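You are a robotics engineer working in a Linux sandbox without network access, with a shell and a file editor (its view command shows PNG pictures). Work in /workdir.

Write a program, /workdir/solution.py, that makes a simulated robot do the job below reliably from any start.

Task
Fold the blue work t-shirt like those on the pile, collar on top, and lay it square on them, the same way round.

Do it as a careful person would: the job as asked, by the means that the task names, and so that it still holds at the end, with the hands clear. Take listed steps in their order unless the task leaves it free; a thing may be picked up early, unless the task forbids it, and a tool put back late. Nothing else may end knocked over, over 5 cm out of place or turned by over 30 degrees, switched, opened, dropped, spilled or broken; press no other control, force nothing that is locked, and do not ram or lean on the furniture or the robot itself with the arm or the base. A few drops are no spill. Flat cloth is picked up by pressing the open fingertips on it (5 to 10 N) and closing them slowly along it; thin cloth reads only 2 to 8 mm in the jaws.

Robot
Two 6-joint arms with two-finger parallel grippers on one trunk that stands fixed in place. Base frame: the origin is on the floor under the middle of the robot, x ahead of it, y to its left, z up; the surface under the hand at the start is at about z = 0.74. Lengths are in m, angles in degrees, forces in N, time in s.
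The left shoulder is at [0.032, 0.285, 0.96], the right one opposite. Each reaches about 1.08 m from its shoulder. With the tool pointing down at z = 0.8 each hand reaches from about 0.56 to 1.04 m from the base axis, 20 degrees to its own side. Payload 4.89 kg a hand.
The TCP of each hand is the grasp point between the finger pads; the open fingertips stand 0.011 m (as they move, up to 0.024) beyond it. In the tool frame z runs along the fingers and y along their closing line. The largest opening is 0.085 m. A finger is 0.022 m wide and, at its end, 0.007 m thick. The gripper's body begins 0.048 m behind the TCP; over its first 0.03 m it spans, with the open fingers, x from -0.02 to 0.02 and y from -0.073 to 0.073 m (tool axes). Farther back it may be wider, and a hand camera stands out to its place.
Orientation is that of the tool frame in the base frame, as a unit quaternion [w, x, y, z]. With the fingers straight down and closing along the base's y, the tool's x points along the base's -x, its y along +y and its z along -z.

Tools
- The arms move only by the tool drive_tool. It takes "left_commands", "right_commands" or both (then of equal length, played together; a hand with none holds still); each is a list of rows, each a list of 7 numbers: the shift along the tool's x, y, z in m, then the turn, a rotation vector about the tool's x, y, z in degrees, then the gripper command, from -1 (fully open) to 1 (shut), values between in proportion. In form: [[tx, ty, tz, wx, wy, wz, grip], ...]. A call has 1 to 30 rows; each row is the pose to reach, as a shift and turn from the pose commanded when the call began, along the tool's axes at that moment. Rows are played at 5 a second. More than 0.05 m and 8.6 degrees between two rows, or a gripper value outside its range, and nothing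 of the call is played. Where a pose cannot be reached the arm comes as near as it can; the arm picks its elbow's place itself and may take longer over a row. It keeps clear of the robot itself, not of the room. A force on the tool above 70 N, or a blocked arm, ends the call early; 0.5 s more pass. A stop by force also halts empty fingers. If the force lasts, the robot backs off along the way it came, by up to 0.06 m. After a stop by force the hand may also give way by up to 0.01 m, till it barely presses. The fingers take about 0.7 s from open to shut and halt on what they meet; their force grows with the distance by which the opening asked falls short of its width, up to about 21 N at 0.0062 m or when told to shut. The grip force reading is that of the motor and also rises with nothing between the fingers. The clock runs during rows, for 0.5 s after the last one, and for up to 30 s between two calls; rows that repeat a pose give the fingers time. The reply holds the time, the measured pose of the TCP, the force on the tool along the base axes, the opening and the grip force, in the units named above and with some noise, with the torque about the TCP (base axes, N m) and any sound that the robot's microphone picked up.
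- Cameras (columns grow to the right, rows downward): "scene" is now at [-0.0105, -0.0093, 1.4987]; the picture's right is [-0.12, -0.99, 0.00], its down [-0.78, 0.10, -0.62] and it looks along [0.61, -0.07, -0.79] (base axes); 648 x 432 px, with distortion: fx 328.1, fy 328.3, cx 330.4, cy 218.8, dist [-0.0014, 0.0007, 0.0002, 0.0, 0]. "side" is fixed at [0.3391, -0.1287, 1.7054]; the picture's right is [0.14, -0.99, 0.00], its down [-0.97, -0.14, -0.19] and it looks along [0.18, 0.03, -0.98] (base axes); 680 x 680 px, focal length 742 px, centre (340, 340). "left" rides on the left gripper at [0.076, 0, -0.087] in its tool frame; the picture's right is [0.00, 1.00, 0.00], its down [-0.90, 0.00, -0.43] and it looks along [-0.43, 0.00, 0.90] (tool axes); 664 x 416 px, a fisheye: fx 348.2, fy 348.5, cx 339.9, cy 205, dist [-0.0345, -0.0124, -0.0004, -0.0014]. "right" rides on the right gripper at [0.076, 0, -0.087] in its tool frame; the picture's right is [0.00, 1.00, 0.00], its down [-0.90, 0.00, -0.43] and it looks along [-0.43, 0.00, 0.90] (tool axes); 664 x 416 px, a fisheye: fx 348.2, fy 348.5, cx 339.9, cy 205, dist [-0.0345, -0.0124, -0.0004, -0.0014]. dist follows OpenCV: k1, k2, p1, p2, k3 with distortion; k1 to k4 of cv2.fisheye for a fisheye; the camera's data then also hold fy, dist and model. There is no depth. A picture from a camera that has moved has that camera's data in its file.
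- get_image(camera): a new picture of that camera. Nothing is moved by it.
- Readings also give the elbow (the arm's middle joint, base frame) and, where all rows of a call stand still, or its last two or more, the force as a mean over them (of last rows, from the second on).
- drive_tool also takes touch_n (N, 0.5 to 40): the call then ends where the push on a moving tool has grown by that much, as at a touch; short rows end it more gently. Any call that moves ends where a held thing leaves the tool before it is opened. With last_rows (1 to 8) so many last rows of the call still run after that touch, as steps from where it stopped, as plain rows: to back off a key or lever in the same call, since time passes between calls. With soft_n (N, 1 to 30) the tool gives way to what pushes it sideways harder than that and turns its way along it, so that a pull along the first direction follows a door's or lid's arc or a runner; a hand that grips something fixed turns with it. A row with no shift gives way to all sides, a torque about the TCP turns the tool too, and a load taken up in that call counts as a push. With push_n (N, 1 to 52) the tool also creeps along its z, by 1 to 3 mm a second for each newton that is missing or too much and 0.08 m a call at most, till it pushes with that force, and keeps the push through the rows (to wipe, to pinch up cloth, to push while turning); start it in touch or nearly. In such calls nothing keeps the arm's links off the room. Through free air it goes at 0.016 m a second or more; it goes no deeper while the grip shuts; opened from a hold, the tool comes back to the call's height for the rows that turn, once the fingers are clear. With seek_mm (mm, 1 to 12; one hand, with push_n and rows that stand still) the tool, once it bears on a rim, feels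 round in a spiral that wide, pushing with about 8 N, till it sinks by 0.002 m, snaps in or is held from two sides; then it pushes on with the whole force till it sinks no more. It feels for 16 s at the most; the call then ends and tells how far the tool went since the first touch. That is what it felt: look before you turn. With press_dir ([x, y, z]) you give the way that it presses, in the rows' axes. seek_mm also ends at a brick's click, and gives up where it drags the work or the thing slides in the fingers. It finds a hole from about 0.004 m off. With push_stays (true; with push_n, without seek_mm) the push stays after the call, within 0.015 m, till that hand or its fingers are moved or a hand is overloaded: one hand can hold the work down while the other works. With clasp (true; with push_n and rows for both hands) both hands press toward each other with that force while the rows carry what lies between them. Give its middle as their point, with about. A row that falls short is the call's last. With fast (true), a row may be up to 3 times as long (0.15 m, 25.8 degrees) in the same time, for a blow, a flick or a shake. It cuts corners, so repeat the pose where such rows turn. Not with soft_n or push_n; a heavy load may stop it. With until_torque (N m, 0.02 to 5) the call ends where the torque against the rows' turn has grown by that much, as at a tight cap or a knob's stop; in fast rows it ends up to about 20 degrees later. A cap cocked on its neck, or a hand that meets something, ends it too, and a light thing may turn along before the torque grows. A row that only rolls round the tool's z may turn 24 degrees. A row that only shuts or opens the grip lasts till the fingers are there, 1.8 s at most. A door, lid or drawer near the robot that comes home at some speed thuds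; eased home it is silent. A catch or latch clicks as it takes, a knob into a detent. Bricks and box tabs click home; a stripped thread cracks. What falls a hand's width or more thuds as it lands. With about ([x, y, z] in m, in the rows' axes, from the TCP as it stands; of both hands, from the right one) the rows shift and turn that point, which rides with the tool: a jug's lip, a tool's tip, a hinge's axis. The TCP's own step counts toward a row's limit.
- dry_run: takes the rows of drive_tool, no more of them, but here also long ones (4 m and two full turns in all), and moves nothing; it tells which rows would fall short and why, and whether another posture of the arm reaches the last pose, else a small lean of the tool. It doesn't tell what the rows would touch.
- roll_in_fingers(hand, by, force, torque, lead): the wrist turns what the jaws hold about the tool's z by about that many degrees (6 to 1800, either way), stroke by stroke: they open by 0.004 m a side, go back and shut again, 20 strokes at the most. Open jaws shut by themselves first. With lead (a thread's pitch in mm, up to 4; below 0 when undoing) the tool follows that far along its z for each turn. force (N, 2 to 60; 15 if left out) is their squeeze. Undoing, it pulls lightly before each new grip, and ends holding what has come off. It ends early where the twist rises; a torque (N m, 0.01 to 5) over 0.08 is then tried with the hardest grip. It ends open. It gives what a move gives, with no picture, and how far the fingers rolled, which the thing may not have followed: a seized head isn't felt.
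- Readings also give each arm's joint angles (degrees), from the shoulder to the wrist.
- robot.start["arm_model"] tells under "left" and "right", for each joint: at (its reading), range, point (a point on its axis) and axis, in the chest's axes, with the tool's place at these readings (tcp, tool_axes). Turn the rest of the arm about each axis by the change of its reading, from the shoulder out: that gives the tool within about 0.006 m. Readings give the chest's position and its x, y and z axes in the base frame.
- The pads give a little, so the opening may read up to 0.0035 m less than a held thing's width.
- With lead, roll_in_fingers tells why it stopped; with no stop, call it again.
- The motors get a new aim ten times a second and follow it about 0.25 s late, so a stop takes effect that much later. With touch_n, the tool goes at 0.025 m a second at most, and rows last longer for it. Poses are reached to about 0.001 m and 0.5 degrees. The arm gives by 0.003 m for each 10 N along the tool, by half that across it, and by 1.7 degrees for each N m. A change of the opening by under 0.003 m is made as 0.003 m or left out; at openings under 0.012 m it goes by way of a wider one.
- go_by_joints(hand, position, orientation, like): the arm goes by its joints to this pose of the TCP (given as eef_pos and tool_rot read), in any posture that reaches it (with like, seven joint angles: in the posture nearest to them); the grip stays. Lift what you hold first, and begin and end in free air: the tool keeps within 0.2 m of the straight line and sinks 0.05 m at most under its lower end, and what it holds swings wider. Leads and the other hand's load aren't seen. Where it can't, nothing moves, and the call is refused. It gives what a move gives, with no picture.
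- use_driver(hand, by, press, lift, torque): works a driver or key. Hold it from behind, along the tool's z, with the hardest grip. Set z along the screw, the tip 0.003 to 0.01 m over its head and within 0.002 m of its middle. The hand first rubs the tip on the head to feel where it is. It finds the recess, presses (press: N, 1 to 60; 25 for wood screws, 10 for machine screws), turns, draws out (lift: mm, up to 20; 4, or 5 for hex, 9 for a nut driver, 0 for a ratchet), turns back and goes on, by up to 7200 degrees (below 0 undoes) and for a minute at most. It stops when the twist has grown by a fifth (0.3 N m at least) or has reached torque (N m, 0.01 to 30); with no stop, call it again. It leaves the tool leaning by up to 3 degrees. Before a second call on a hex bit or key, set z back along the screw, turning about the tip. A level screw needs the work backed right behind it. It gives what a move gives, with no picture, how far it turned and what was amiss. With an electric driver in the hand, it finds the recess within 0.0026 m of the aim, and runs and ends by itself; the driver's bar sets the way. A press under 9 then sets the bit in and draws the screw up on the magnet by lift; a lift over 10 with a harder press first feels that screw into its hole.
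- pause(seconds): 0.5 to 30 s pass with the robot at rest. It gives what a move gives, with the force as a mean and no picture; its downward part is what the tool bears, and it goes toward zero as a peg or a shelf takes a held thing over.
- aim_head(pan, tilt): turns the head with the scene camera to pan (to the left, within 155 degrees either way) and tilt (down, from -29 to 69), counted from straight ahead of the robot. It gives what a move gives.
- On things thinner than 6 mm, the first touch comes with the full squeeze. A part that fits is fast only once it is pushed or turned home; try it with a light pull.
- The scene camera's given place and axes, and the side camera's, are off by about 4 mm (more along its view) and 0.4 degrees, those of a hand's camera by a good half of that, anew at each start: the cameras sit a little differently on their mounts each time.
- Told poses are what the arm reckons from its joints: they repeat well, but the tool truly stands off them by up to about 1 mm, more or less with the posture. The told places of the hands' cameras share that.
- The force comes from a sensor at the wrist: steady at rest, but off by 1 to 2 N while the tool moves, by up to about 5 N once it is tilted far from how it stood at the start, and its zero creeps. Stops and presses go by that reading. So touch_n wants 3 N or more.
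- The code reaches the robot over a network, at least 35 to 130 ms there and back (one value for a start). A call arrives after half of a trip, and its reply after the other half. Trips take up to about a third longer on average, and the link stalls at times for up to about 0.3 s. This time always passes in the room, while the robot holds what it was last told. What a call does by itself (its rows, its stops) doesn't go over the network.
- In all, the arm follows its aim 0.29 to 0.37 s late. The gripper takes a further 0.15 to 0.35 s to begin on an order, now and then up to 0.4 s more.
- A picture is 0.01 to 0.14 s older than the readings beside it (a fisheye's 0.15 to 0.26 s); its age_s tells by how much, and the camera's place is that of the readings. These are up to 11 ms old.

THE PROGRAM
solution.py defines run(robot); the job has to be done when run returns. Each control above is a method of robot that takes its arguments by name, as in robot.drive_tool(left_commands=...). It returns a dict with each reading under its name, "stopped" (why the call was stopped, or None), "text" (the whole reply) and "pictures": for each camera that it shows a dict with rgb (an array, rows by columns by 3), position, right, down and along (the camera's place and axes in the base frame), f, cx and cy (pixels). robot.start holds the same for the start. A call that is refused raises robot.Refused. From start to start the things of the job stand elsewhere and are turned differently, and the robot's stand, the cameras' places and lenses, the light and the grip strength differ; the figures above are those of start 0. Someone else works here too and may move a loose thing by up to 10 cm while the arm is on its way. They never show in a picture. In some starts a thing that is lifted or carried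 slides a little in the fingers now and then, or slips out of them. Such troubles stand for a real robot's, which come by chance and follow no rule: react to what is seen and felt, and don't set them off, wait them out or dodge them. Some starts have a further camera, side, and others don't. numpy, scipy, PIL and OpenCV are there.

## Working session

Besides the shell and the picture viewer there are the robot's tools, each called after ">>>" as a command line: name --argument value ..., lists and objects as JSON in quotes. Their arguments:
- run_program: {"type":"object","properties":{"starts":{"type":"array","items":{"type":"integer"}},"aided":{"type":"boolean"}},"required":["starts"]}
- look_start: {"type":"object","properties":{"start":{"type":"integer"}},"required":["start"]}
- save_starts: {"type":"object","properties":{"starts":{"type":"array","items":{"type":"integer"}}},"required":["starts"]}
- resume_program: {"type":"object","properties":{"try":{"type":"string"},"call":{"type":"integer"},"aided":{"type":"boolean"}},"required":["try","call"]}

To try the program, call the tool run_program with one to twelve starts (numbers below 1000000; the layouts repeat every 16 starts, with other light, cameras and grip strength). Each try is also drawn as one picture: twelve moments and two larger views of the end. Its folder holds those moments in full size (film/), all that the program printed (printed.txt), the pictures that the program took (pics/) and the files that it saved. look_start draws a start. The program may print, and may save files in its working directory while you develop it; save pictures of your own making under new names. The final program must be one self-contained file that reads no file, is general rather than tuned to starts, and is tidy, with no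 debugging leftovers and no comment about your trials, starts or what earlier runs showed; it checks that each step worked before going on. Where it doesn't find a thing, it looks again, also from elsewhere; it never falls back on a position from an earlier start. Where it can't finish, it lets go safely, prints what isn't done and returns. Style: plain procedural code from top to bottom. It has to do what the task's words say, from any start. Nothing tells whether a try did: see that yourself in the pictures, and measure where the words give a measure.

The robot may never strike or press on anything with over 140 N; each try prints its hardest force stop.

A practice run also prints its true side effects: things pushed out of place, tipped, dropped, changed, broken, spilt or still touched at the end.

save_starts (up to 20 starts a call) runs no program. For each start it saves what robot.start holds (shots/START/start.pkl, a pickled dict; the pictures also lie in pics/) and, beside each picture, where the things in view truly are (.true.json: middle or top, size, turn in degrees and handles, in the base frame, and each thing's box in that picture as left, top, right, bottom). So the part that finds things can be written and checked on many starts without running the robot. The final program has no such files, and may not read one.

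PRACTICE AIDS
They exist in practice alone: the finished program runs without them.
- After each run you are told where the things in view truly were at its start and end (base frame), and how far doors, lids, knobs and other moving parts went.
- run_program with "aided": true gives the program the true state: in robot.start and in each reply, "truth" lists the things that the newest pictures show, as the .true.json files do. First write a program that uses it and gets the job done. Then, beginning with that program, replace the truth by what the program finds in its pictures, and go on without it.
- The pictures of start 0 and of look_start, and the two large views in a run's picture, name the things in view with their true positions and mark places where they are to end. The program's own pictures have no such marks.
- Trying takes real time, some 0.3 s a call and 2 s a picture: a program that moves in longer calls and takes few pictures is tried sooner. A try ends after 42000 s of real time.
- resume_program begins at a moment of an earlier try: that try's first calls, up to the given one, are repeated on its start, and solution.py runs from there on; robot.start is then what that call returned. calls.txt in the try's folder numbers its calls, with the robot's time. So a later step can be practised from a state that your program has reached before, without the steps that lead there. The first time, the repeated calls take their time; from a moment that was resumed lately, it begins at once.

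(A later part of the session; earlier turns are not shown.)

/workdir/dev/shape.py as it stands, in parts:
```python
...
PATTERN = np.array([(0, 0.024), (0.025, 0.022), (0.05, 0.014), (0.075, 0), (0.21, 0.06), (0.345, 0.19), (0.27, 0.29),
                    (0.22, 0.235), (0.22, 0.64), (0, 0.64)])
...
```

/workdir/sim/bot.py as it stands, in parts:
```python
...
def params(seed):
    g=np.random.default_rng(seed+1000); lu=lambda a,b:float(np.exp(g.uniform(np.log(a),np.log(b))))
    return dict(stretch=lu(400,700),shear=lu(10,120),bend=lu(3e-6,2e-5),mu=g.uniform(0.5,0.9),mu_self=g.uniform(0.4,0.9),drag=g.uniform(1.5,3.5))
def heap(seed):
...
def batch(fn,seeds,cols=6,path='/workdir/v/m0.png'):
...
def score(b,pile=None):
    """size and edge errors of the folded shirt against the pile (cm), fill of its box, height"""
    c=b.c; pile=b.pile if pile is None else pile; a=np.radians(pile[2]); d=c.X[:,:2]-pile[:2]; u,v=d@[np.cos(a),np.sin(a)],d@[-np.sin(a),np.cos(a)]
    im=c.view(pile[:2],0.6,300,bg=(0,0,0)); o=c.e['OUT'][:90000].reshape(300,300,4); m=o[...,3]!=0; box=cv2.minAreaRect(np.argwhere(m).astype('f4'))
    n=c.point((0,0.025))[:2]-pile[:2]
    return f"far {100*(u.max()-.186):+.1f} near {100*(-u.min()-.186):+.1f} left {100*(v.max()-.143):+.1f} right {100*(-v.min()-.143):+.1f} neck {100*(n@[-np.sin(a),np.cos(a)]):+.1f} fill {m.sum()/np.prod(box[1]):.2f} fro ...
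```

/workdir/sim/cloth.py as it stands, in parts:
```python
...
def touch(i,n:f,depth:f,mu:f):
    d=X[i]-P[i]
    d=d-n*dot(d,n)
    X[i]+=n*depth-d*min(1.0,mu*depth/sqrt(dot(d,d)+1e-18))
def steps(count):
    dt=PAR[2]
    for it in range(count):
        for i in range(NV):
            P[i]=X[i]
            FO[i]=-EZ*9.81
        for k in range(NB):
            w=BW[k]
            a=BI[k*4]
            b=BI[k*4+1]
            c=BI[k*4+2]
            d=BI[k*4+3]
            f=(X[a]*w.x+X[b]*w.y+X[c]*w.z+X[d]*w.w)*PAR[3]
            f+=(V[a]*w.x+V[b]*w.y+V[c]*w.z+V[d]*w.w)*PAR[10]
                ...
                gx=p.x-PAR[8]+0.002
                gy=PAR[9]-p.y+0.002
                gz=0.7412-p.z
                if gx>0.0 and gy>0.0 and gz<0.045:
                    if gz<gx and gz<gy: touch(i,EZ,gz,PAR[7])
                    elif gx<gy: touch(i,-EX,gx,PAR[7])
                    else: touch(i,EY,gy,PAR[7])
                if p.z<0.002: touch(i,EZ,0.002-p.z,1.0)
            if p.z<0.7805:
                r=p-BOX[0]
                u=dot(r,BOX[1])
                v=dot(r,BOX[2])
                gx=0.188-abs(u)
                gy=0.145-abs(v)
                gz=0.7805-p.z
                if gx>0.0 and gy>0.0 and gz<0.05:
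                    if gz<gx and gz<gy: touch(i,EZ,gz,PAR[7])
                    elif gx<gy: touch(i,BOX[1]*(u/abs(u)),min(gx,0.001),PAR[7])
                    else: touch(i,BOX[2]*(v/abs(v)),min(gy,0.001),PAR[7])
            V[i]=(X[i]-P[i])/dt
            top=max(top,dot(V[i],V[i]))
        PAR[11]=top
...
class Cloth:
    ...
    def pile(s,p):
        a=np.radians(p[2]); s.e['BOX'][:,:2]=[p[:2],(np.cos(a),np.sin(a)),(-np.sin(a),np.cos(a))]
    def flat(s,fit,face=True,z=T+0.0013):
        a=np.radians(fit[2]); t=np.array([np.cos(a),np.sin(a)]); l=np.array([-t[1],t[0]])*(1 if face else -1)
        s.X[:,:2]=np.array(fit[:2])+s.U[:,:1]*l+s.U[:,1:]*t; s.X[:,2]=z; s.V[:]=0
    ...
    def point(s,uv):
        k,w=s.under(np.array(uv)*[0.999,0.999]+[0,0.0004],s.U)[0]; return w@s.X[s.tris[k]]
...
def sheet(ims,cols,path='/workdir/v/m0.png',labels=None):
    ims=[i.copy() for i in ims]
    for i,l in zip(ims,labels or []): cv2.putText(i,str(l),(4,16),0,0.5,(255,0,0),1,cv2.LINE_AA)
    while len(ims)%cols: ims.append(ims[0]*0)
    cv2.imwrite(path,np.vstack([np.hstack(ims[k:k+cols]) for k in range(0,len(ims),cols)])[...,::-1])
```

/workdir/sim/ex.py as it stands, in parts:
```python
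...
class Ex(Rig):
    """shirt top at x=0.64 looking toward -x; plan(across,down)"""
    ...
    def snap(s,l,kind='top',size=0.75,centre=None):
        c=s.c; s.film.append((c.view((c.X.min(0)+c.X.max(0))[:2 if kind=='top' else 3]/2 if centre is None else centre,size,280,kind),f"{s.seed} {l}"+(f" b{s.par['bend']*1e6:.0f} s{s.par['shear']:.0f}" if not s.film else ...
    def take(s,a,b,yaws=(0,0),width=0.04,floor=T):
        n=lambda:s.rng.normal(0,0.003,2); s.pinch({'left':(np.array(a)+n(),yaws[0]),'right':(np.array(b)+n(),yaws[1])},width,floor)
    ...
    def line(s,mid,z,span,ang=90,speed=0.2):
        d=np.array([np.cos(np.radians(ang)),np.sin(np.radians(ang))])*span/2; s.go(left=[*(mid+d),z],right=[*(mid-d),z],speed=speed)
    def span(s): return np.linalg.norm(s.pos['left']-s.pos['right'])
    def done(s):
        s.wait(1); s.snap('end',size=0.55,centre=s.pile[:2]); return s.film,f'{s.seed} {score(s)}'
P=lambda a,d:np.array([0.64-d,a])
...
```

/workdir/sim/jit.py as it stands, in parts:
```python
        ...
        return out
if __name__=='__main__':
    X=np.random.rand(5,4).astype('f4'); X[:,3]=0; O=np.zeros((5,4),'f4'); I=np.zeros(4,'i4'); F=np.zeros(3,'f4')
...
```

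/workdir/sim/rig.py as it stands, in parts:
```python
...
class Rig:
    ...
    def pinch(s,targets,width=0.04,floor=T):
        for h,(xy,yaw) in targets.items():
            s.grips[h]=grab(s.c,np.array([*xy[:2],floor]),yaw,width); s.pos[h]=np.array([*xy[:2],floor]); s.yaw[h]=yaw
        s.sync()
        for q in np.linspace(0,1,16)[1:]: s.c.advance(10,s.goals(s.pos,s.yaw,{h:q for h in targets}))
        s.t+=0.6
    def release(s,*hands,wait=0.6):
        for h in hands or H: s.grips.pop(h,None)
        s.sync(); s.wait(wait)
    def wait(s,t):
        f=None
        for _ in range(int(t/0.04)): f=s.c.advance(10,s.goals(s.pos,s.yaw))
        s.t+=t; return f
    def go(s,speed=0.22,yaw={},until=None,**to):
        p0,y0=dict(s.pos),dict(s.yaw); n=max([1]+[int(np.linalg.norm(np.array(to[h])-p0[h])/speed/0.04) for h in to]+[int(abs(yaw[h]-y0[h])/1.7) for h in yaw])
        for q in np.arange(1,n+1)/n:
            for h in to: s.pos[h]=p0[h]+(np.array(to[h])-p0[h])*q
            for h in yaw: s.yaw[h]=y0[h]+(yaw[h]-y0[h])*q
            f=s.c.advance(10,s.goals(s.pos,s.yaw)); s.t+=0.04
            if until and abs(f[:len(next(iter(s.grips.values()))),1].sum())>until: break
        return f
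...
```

View /workdir/v/m0.png

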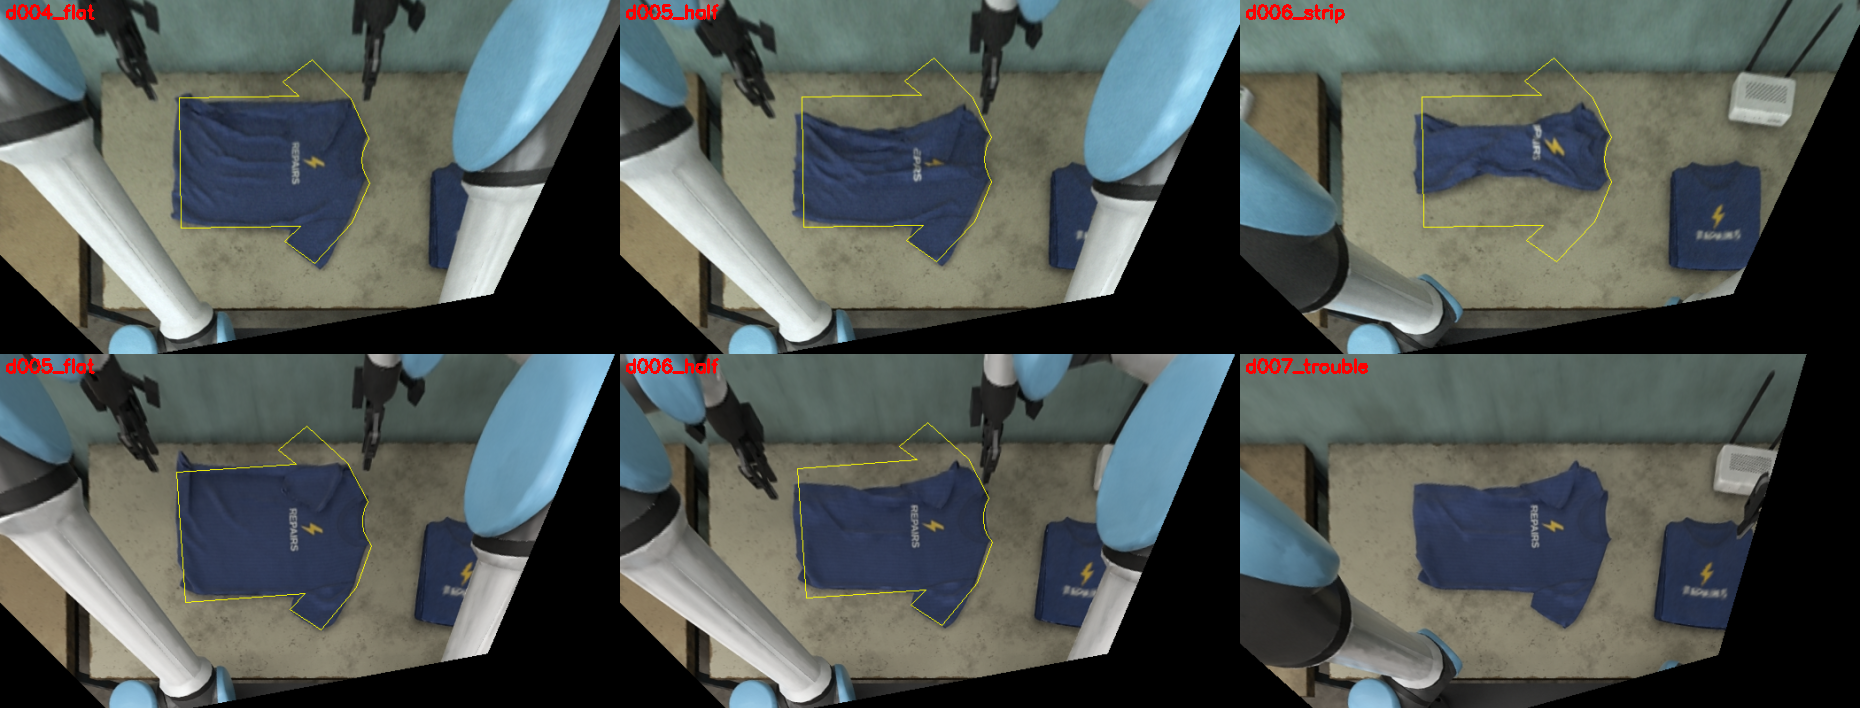

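```bash
cd /workdir/sim; export OMP_NUM_THREADS=1 OPENBLAS_NUM_THREADS=1; cat > e3.py <<'E'
from ex import *
SETS=[(2e-6,10),(2e-6,40),(2e-6,200),(6e-6,10),(6e-6,40),(6e-6,200),(2e-5,40),(2e-5,200)]
def one(k):
    b,sh=SETS[k]
    r=Ex(k,True,bend=b,shear=sh,stretch=500,mu=0.7,mu_self=0.6); r.c.flat([0.7,0.32,-90],True)
    Q=lambda a,d:np.array([0.7+a,0.32-d])
    r.take(Q(-0.195,0.07),Q(-0.207,0.627),(-66,45)); sp=r.span(); m=np.array([0.52,-0.03])
    r.line(m,T+0.2,sp); r.line(m,T+0.66,sp); r.wait(0.5)
    r.go(speed=0.025,until=2.3,left=[0.52,0.4,1.4],right=[0.52,-0.46,1.4]); sp2=r.span(); r.wait(1.5)
    p=lambda *uv:(r.c.point(uv)-r.pos['left']).round(3).tolist()
    text=f"{SETS[k]} span {sp:.3f}->{sp2:.3f} H {p(.22,.64)} S {p(.345,.19)} neck {p(0,.025)}"
    r.snap('hang','front',0.8); r.line(np.array([0.35,-0.03]),T+0.6,sp2); r.line(np.array([0.93,-0.03]),T+0.035,sp2,speed=0.4); r.release(); r.snap('laid',size=0.8)
    return r.film,text
batch(one,list(range(8)),-6)
E
time python3 e3.py; grep -n "t=13[45]\|t=131" ../runs/013_start2/log.txt | cut -c1-200
```

```text
(2e-06, 10) span 0.556->0.603 H [0.002, -0.585, -0.41] S [0.003, -0.128, -0.532] neck [0.009, 0.026, -0.18]
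(2e-06, 40) span 0.564->0.600 H [0.001, -0.58, -0.407] S [0.006, -0.136, -0.524] neck [0.007, 0.026, -0.179]
(2e-06, 200) span 0.563->0.591 H [0.033, -0.558, -0.404] S [0.019, -0.141, -0.515] neck [0.019, 0.027, -0.178]
(6e-06, 10) span 0.551->0.599 H [-0.0, -0.569, -0.408] S [0.011, -0.11, -0.522] neck [0.021, 0.037, -0.167]
(6e-06, 40) span 0.555->0.589 H [0.026, -0.587, -0.392] S [0.005, -0.147, -0.521] neck [0.005, 0.025, -0.18]
(6e-06, 200) span 0.552->0.576 H [0.029, -0.572, -0.399] S [0.025, -0.134, -0.52] neck [0.005, 0.035, -0.18]
(2e-05, 40) span 0.563->0.603 H [0.027, -0.589, -0.408] S [0.015, -0.14, -0.526] neck [-0.015, 0.019, -0.18]
(2e-05, 200) span 0.561->0.587 H [0.024, -0.568, -0.402] S [0.013, -0.138, -0.516] neck [0.019, 0.029, -0.176]
132:t=131.7 n=11 real=67 | l [0.524 0.288 1.395] F[0.3, -1.2, -0.9] w=0.0041 | r [ 0.524 -0.275  1.396] F[-0.1, -0.1, -0.9] w=0.0041
134:t=134.1 n=8 real=44 | l [0.522 0.321 1.396] F[-0.5, -3.1, -1.5] w=0.0041 | r [ 0.522 -0.308  1.396] F[0.2, 2.0, -0.9] w=0.0041
135:t=134.9 n=1 real=16 | l [0.523 0.312 1.396] F[-0.2, -1.8, -1.0] w=0.0041 | r [ 0.522 -0.298  1.397] F[0.3, 0.9, -1.2] w=0.0041
real	0m6.525s
user	0m12.498s
sys	0m0.079s
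```

View /workdir/v/m0.png

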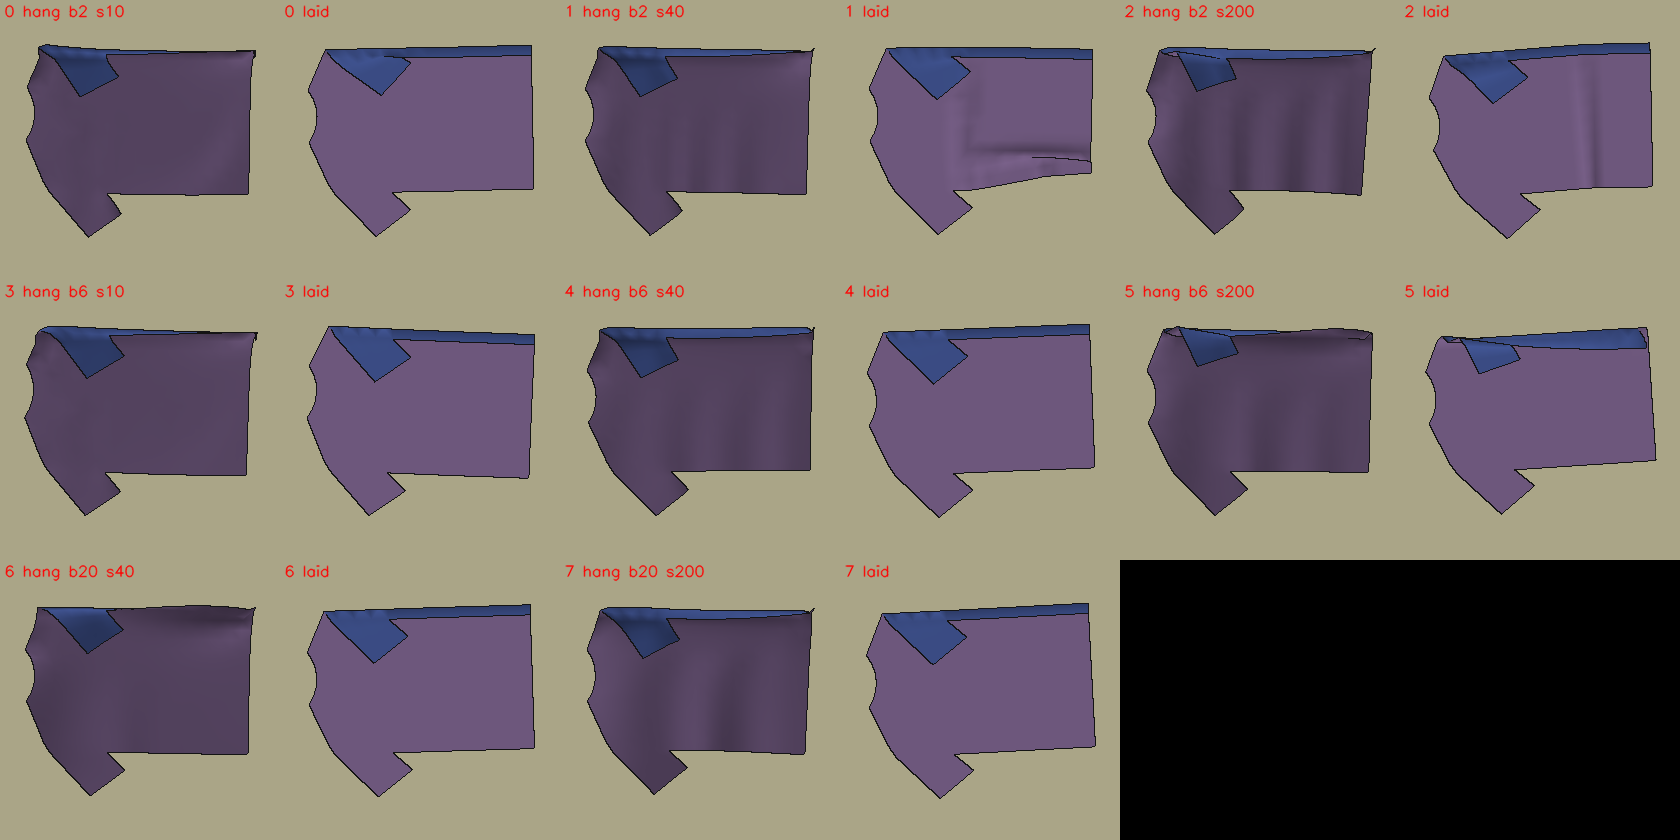

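```bash
cd /workdir/sim; export OMP_NUM_THREADS=1 OPENBLAS_NUM_THREADS=1; sed -i 's/^SETS=.*/SETS=[(3e-7,60,120),(1e-6,60,120),(3e-6,60,120),(3e-7,150,200),(1e-6,150,200),(1e-6,30,60)]/; s/b,sh=SETS\[k\]/b,sh,st=SETS[k]/; s/stretch=500/stretch=st/; s/until=2.3/until=1.3/; s/range(8)/range(6)/' e3.py; python3 e3.py
```

```text
(3e-07, 60, 120) span 0.556->0.597 H [0.023, -0.578, -0.41] S [0.011, -0.135, -0.525] neck [0.005, 0.027, -0.181]
(1e-06, 60, 120) span 0.564->0.608 H [0.003, -0.578, -0.409] S [0.014, -0.147, -0.522] neck [0.01, 0.021, -0.181]
(3e-06, 60, 120) span 0.563->0.607 H [0.006, -0.575, -0.408] S [0.013, -0.143, -0.522] neck [0.014, 0.025, -0.181]
(3e-07, 150, 200) span 0.551->0.577 H [0.035, -0.562, -0.4] S [0.02, -0.114, -0.512] neck [0.006, 0.042, -0.164]
(1e-06, 150, 200) span 0.555->0.579 H [0.05, -0.57, -0.392] S [0.013, -0.144, -0.519] neck [0.025, 0.026, -0.18]
(1e-06, 30, 60) span 0.552->0.632 H [-0.003, -0.585, -0.413] S [0.014, -0.164, -0.527] neck [0.002, 0.011, -0.189]
```

View /workdir/v/m0.png

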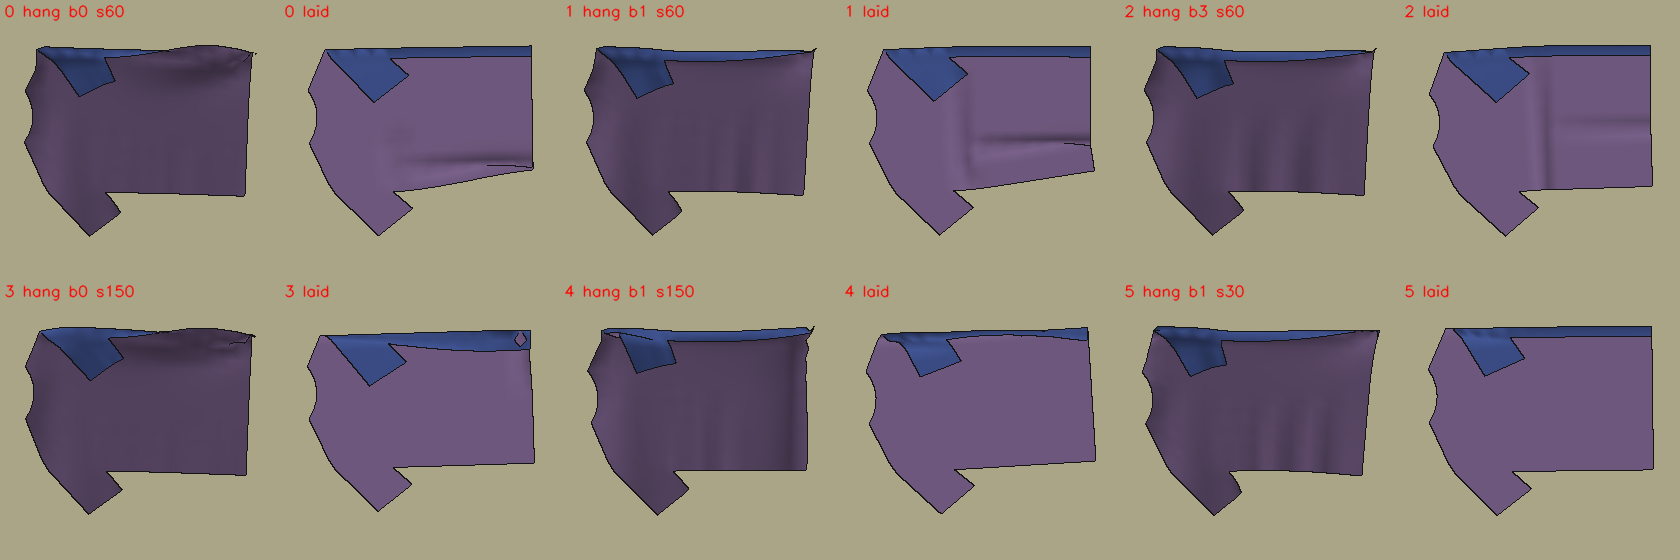

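```bash
cd /workdir/sim; export OMP_NUM_THREADS=1 OPENBLAS_NUM_THREADS=1; sed -i 's/stretch=lu(400,700),shear=lu(10,120),bend=lu(3e-6,2e-5)/stretch=lu(120,400),shear=lu(40,150),bend=lu(1e-6,8e-6)/' bot.py; cat > e4.py <<'E'
from ex import *
import sys
def far_side(r,mode):
    r.c.flat([0.7,0.32,-90],True); Q=lambda a,d:np.array([0.7+a,0.32-d])
    a=(0.2,0.143,0.143)[mode]; b=(0.207,0.207,0.143)[mode]
    r.take(Q(-a,np.interp(a,*PATTERN[:6].T)+0.014),Q(-b,0.627),(-90+24*(mode==0),45 if mode<2 else 90)); sp=r.span(); m=np.array([0.52,-0.03])
    r.line(m,T+0.2,sp); r.line(m,T+0.66,sp); r.wait(0.5); sp2=sp+0.04
    y0,y1=-0.03+sp2/2,-0.03-sp2/2; xc=0.72
    def to(xl,xr,zl,zr=None,back=0,speed=0.3): r.go(left=[xl,y0-back,T+zl],right=[xr,y1+back,T+(zr or zl)],speed=speed)
    to(0.28,0.28+b-a,0.6)
    if mode==0:
        to(0.55,0.55,0.32); to(xc+0.17,xc+0.17,0.06); to(xc+0.143,xc+0.143,0.075,back=0.005); to(xc+0.085,xc+0.08,0.015,back=0.015,speed=0.15)
    else:
        to(0.55,0.55+b-a,0.3); to(xc+0.135,xc+0.135+b-a,0.03); to(xc+0.138,xc+0.143,0.012,0.06 if mode==1 else 0.012,0.01,0.15)
        if mode==1: to(xc+0.138,xc+0.075,0.012,0.012,0.016,0.15)
    r.release()
def frame(r):
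    a,b=r.c.point((0.075,0))[:2],r.c.point((-0.075,0))[:2]; o=(a+b)/2; t=(r.c.point((0,0.64))[:2]-o); t=t/np.linalg.norm(t); l=np.array([-t[1],t[0]])
    return lambda a,d:o+l*a+t*d
def arc(r,a,b,hl,hr):
    A,B=r.pos['left'].copy(),r.pos['right'].copy()
    for q,z in ((0.12,0.55),(0.3,0.9),(0.5,1),(0.75,0.8),(0.92,0.45),(1,0)):
        r.go(left=[*(A[:2]+(a-A[:2])*q+[0,0.008*(q<1)]),T+0.012+hl*z],right=[*(B[:2]+(b-B[:2])*q-[0,0.008*(q<1)]),T+0.012+hr*z],speed=0.15)
    r.wait(0.3); r.release()
def near_side(r,mode):
    Q=frame(r); p=lambda a,d:r.c.point((a,d))[:2]; s=1 if p(0.3,0.2)[0]<p(-0.3,0.2)[0] else -1
    if mode==0:
        r.take(p(s*0.325,0.192),p(s*0.205,0.622),(0,45)); arc(r,Q(0.025,0.192),Q(-0.075,0.622),0.12,0.05)
    elif mode==1:
        r.take(p(s*0.2,0.072),p(s*0.205,0.622),(-66,45)); arc(r,Q(-0.086,0.072),Q(-0.075,0.622),0.05,0.05); r.snap('half',size=0.8)
        r.pinch({'left':(p(s*0.325,0.192),0)}); A=r.pos['left'][:2].copy(); B=Q(0.025,0.192)
        for q,z in ((0.15,0.05),(0.5,0.1),(0.85,0.05),(1,0.018)): r.go(left=[*(A+(B-A)*q),T+z],speed=0.15)
        r.release()
    else:
        r.take(p(s*0.27,0.135),p(s*0.205,0.622),(-45,45)); arc(r,Q(-0.022,0.135),Q(-0.075,0.622),0.1,0.05)
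def delta(r):
    Q=frame(r); r.take(Q(0.11,0.032),Q(-0.11,0.032),(-90,-90)); sp=r.span()+0.008; m=Q(0,0.032)
    r.pile=np.array([0.55,-0.7,0]); r.c.pile(r.pile)
    r.line(Q(0,0.12),T+0.14,sp,0); r.line(Q(0,0.35),T+0.45,sp,0); r.line(Q(0,0.45),T+0.7,sp,0)
    for a in (15,30,45,60,75,90):
        d=np.array([np.cos(np.radians(a)),np.sin(np.radians(a))])*sp/2; mid=Q(0,0.45)+(r.pile[:2]+[0.08,0]-Q(0,0.45))*a/90
        r.go(left=[*(mid+d),T+0.7],right=[*(mid-d),T+0.7],yaw={'left':a-90,'right':a-90},speed=0.2)
    r.wait(1.5); r.snap('hang','front',0.75); r.snap('hang','side',0.75); top=0.779
    for x,z in ((0.08,0.6),(-0.2,0.34),(-0.186,0.34),(0.0,0.16),(0.12,0.05),(0.154,0.02)):
        r.line(r.pile[:2]+[x,0],top+z,sp,speed=0.15)
    r.release()
def E(seed):
    r=Ex(seed,True); far_side(r,seed%3); r.snap(f'far {seed%3}',size=0.8); m=seed//3%3; near_side(r,m)
    if m!=1: r.snap('-',size=0.8)
    r.snap(f'near {m}',size=0.8); delta(r); return r.done()
if __name__=='__main__': batch(E,[0,1,2,3,4,7],6)
E
time python3 e4.py
```

```text
0 far +2.9 near -6.0 left -4.0 right +0.1 neck +0.1 fill 0.75 front 1.00 top 8.7
1 far +2.2 near -1.6 left +4.2 right +6.9 neck -0.4 fill 0.75 front 1.00 top 4.3
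2 far +6.8 near -1.9 left +22.9 right -13.8 neck +4.0 fill 0.68 front 0.96 top 10.9
3 far +0.5 near -1.8 left +6.1 right +7.7 neck -0.8 fill 0.71 front 0.97 top 11.0
4 far +2.5 near -2.2 left +6.5 right +4.2 neck +1.3 fill 0.75 front 0.95 top 10.1
7 far +13.4 near -17.2 left +3.5 right +9.4 neck -18.3 fill 0.53 front 0.99 top 11.4
real	0m21.444s
user	0m40.291s
sys	0m0.060s
```

View /workdir/v/m0.png

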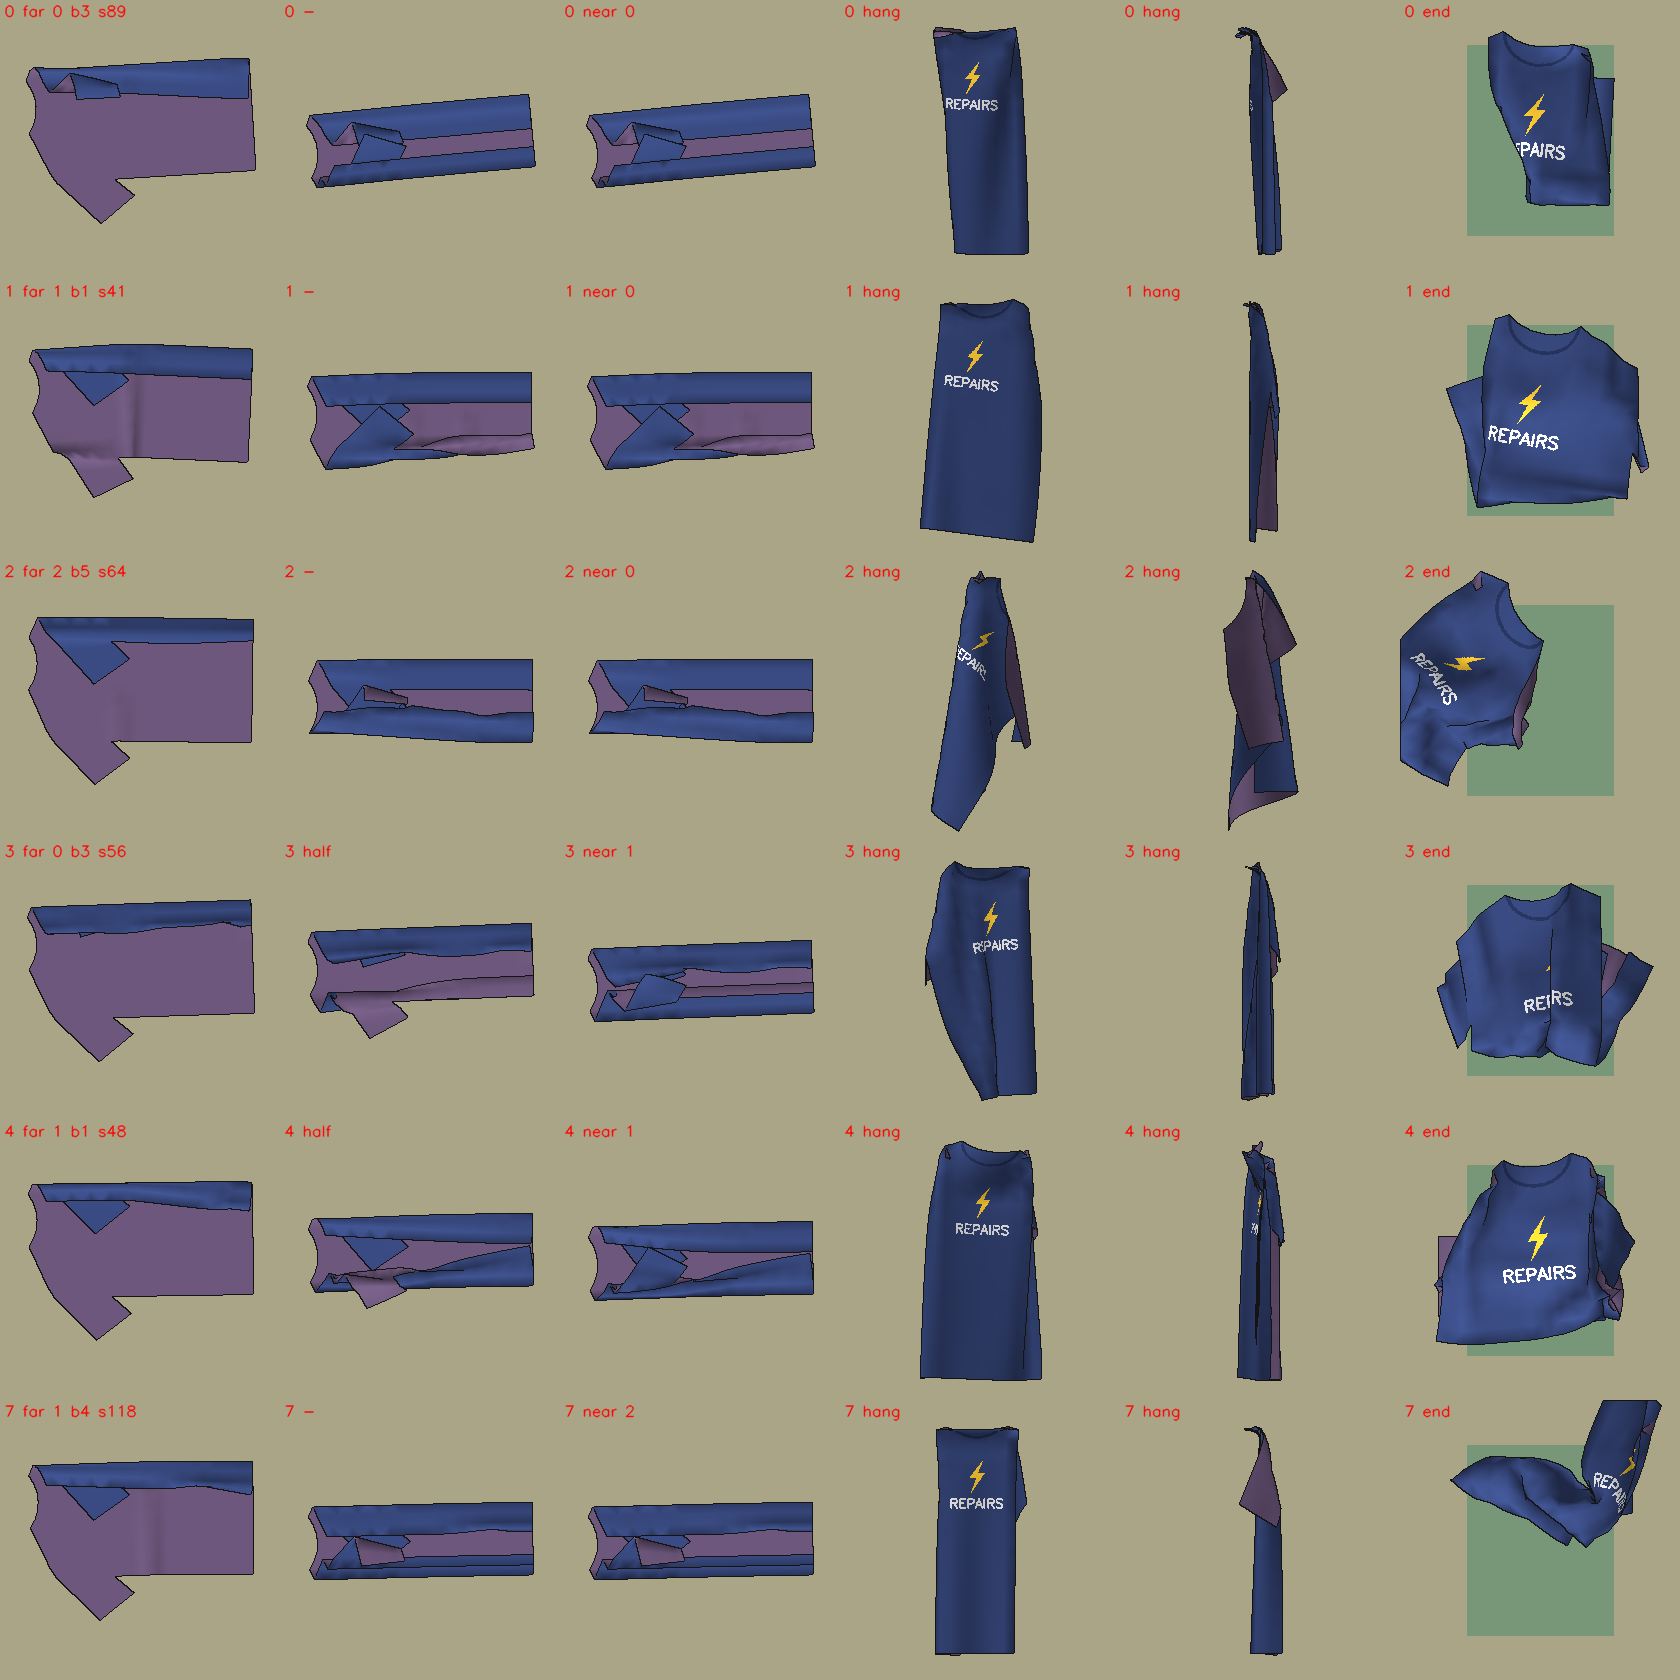

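```bash
cd /workdir/sim; export OMP_NUM_THREADS=1 OPENBLAS_NUM_THREADS=1; python3 - <<'E'
s=open('cloth.py').read()
old=s[s.index("            if p.z<0.7805:"):s.index("            V[i]=(X[i]-P[i])/dt")]
s=s.replace(old,"")
s=s.replace("""        top=0.0
        for i in range(NV):
            p=X[i]""","""        for k in range(NV+NE):
            a=PR[k*3]
            b=PR[k*3+1]
            p=(X[a]+X[b])*0.5
            if p.z<0.7805:
                r=p-BOX[0]
                u=dot(r,BOX[1])
                v=dot(r,BOX[2])
                gx=abs(u)-0.178
                gy=abs(v)-0.135
                if gx<0.01 and gy<0.01 and p.z>0.735:
                    gz=p.z-0.7705
                    n=BOX[1]*(max(gx,0.0)*u/(abs(u)+1e-9))+BOX[2]*(max(gy,0.0)*v/(abs(v)+1e-9))+EZ*max(gz,0.0)
                    l=sqrt(dot(n,n))
                    if l<0.01:
                        n=(n+EZ*1e-6)/(l+1e-6)
                        touch(a,n,min(0.01-l,0.001),PAR[7])
                        if b!=a: touch(b,n,min(0.01-l,0.001),PAR[7])
        top=0.0
        for i in range(NV):
            p=X[i]""")
open('cloth.py','w').write(s)
E
cat > e5.py <<'E'
from ex import *
import sys
def ideal(r):
    c=r.c; a,d=c.U[:,0].copy(),c.U[:,1]; z=np.full(len(a),T+0.0013); h=0.14
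    for s in (1,-1):
        m=s*a>h; z[m]+=0.003+0.003*(s<0)*np.clip((np.abs(c.U[m,0])-0.17)/0.04,0,1); a[m]=s*2*h-a[m]
    c.X[:,0]=0.64-d; c.X[:,1]=a; c.X[:,2]=z; c.V[:]=0; r.wait(1.5)
def chest(r,yaw=0,L=0.362):
    r.take(P(0.105,0.034),P(-0.105,0.034),(yaw,yaw),0.036); sp=r.span()+0.004
    for d,z in ((0.06,0.025),(0.2,0.14),(L,0.29),(L+0.06,0.27)): r.line(P(0,d),T+z,sp)
    for d,z in ((L+0.2,0.13),(2*L-0.07,0.035),(2*L-0.045,0.015)): r.line(P(0,d),T+z,sp,speed=0.15)
    r.release(); r.wait(0.5)
def box(r):
    X=r.c.X; return X[:,0].min(),X[:,0].max(),*np.percentile(X[:,1],[1,99])
def alpha(r,up,yaw):
    x0,x1,y0,y1=box(r); xh=r.c.point((0,0.64))[0]; r.pile=np.array([x1-0.181,y0-0.143-0.12,180]); r.c.pile(r.pile)
    r.take([x1-0.018,y0+0.018],[xh+0.016,y0+0.018],(yaw,yaw)); sp=r.span()+0.005; x=(x1+xh)/2
    for y,z in ((y0+0.01,0.03),(y0-0.07,up),(r.pile[1]-0.04,up),(r.pile[1]-0.128,0.065),(r.pile[1]-0.128,0.05)): r.line(np.array([x,y]),T+z,sp,0,0.15)
    r.release()
def gamma(r,yaw):
    x0,x1,y0,y1=box(r); xh=r.c.point((0,0.64))[0]+0.016; r.pile=np.array([x1-0.181,-0.6,180]); r.c.pile(r.pile); L=x1-xh
    r.take([xh,y1-0.016],[xh,y0+0.016],(yaw,yaw)); sp=r.span()+0.008; near=r.pile[0]+0.181
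    for x,y,z in ((xh+0.02,0,0.03),(xh+0.2,0,0.23),(xh+0.22,0,0.33),(near,-0.6,0.33)): r.line(np.array([x,y]),T+z,sp)
    r.wait(1); r.snap('hang','side',0.55)
    for x,z in ((near,L+0.005),(near-0.1,L-0.09),(near-L+0.04,0.05),(near-L,0.012)): r.line(np.array([x,-0.6]),0.779+z,sp,speed=0.15)
    r.release()
def E(k):
    seed,mode=k; r=Ex(seed,False); ideal(r); r.snap('strip'); chest(r); r.snap('chest',size=0.55)
    if mode<2: alpha(r,0.13,90*mode)
    else: gamma(r,90*(mode-2))
    r.done(); r.snap('end','side',0.55); return r.film,f'{k} {score(r)}'
if __name__=='__main__':
    out=batch(E,[(s,m) for m in range(4) for s in range(4)],-1,'/tmp/x.png')
    f=[o[0][1] for o in out[:4]]+[o[0][2] for o in out[8:12]]+[o[0][-2] for o in out]; sheet([i[0] for i in f],8,labels=[i[1] for i in f])
E
time python3 e5.py
```

```text
(0, 0) far +9.5 near -9.1 left +1.8 right +8.8 neck -11.0 fill 0.69 front 0.96 top 6.9
(1, 0) far -0.9 near -0.5 left +2.6 right -7.3 neck +5.8 fill 0.89 front 0.98 top 5.0
(2, 0) far -1.3 near -0.6 left +1.7 right -3.4 neck +2.4 fill 0.97 front 0.98 top 4.2
(3, 0) far -0.2 near -0.0 left +1.8 right -3.0 neck +2.7 fill 0.94 front 0.99 top 4.7
(0, 1) far -2.8 near +2.1 left +1.1 right +8.2 neck -11.5 fill 0.74 front 0.99 top 5.3
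(1, 1) far -0.9 near -0.6 left +0.8 right -5.8 neck +4.1 fill 0.89 front 0.99 top 6.4
(2, 1) far -1.3 near -0.7 left +1.4 right -2.6 neck +1.4 fill 0.95 front 0.99 top 5.2
(3, 1) far +0.0 near +0.1 left +0.8 right -1.8 neck +1.6 fill 0.93 front 0.99 top 4.4
(0, 2) far -2.6 near +1.1 left +3.5 right +5.3 neck -1.3 fill 0.91 front 0.96 top 5.5
(1, 2) far -0.9 near -1.1 left +1.7 right -2.7 neck +1.8 fill 0.82 front 0.98 top 5.5
(2, 2) far -1.0 near -1.0 left -0.7 right -0.7 neck -0.3 fill 0.96 front 0.98 top 4.6
(3, 2) far +0.1 near -0.1 left -1.0 right +0.0 neck +0.3 fill 0.92 front 0.99 top 4.8
(0, 3) far +0.6 near -3.1 left +1.3 right +2.0 neck -3.2 fill 0.83 front 0.99 top 5.8
(1, 3) far -1.4 near -1.3 left +1.7 right -2.4 neck +1.6 fill 0.80 front 0.98 top 6.2
(2, 3) far -2.0 near -0.6 left -0.6 right -0.9 neck -0.4 fill 0.98 front 0.97 top 4.2
(3, 3) far +0.1 near -0.4 left -0.1 right -0.6 neck +1.0 fill 0.91 front 0.99 top 5.5
real	0m42.136s
user	1m21.856s
sys	0m0.102s
```

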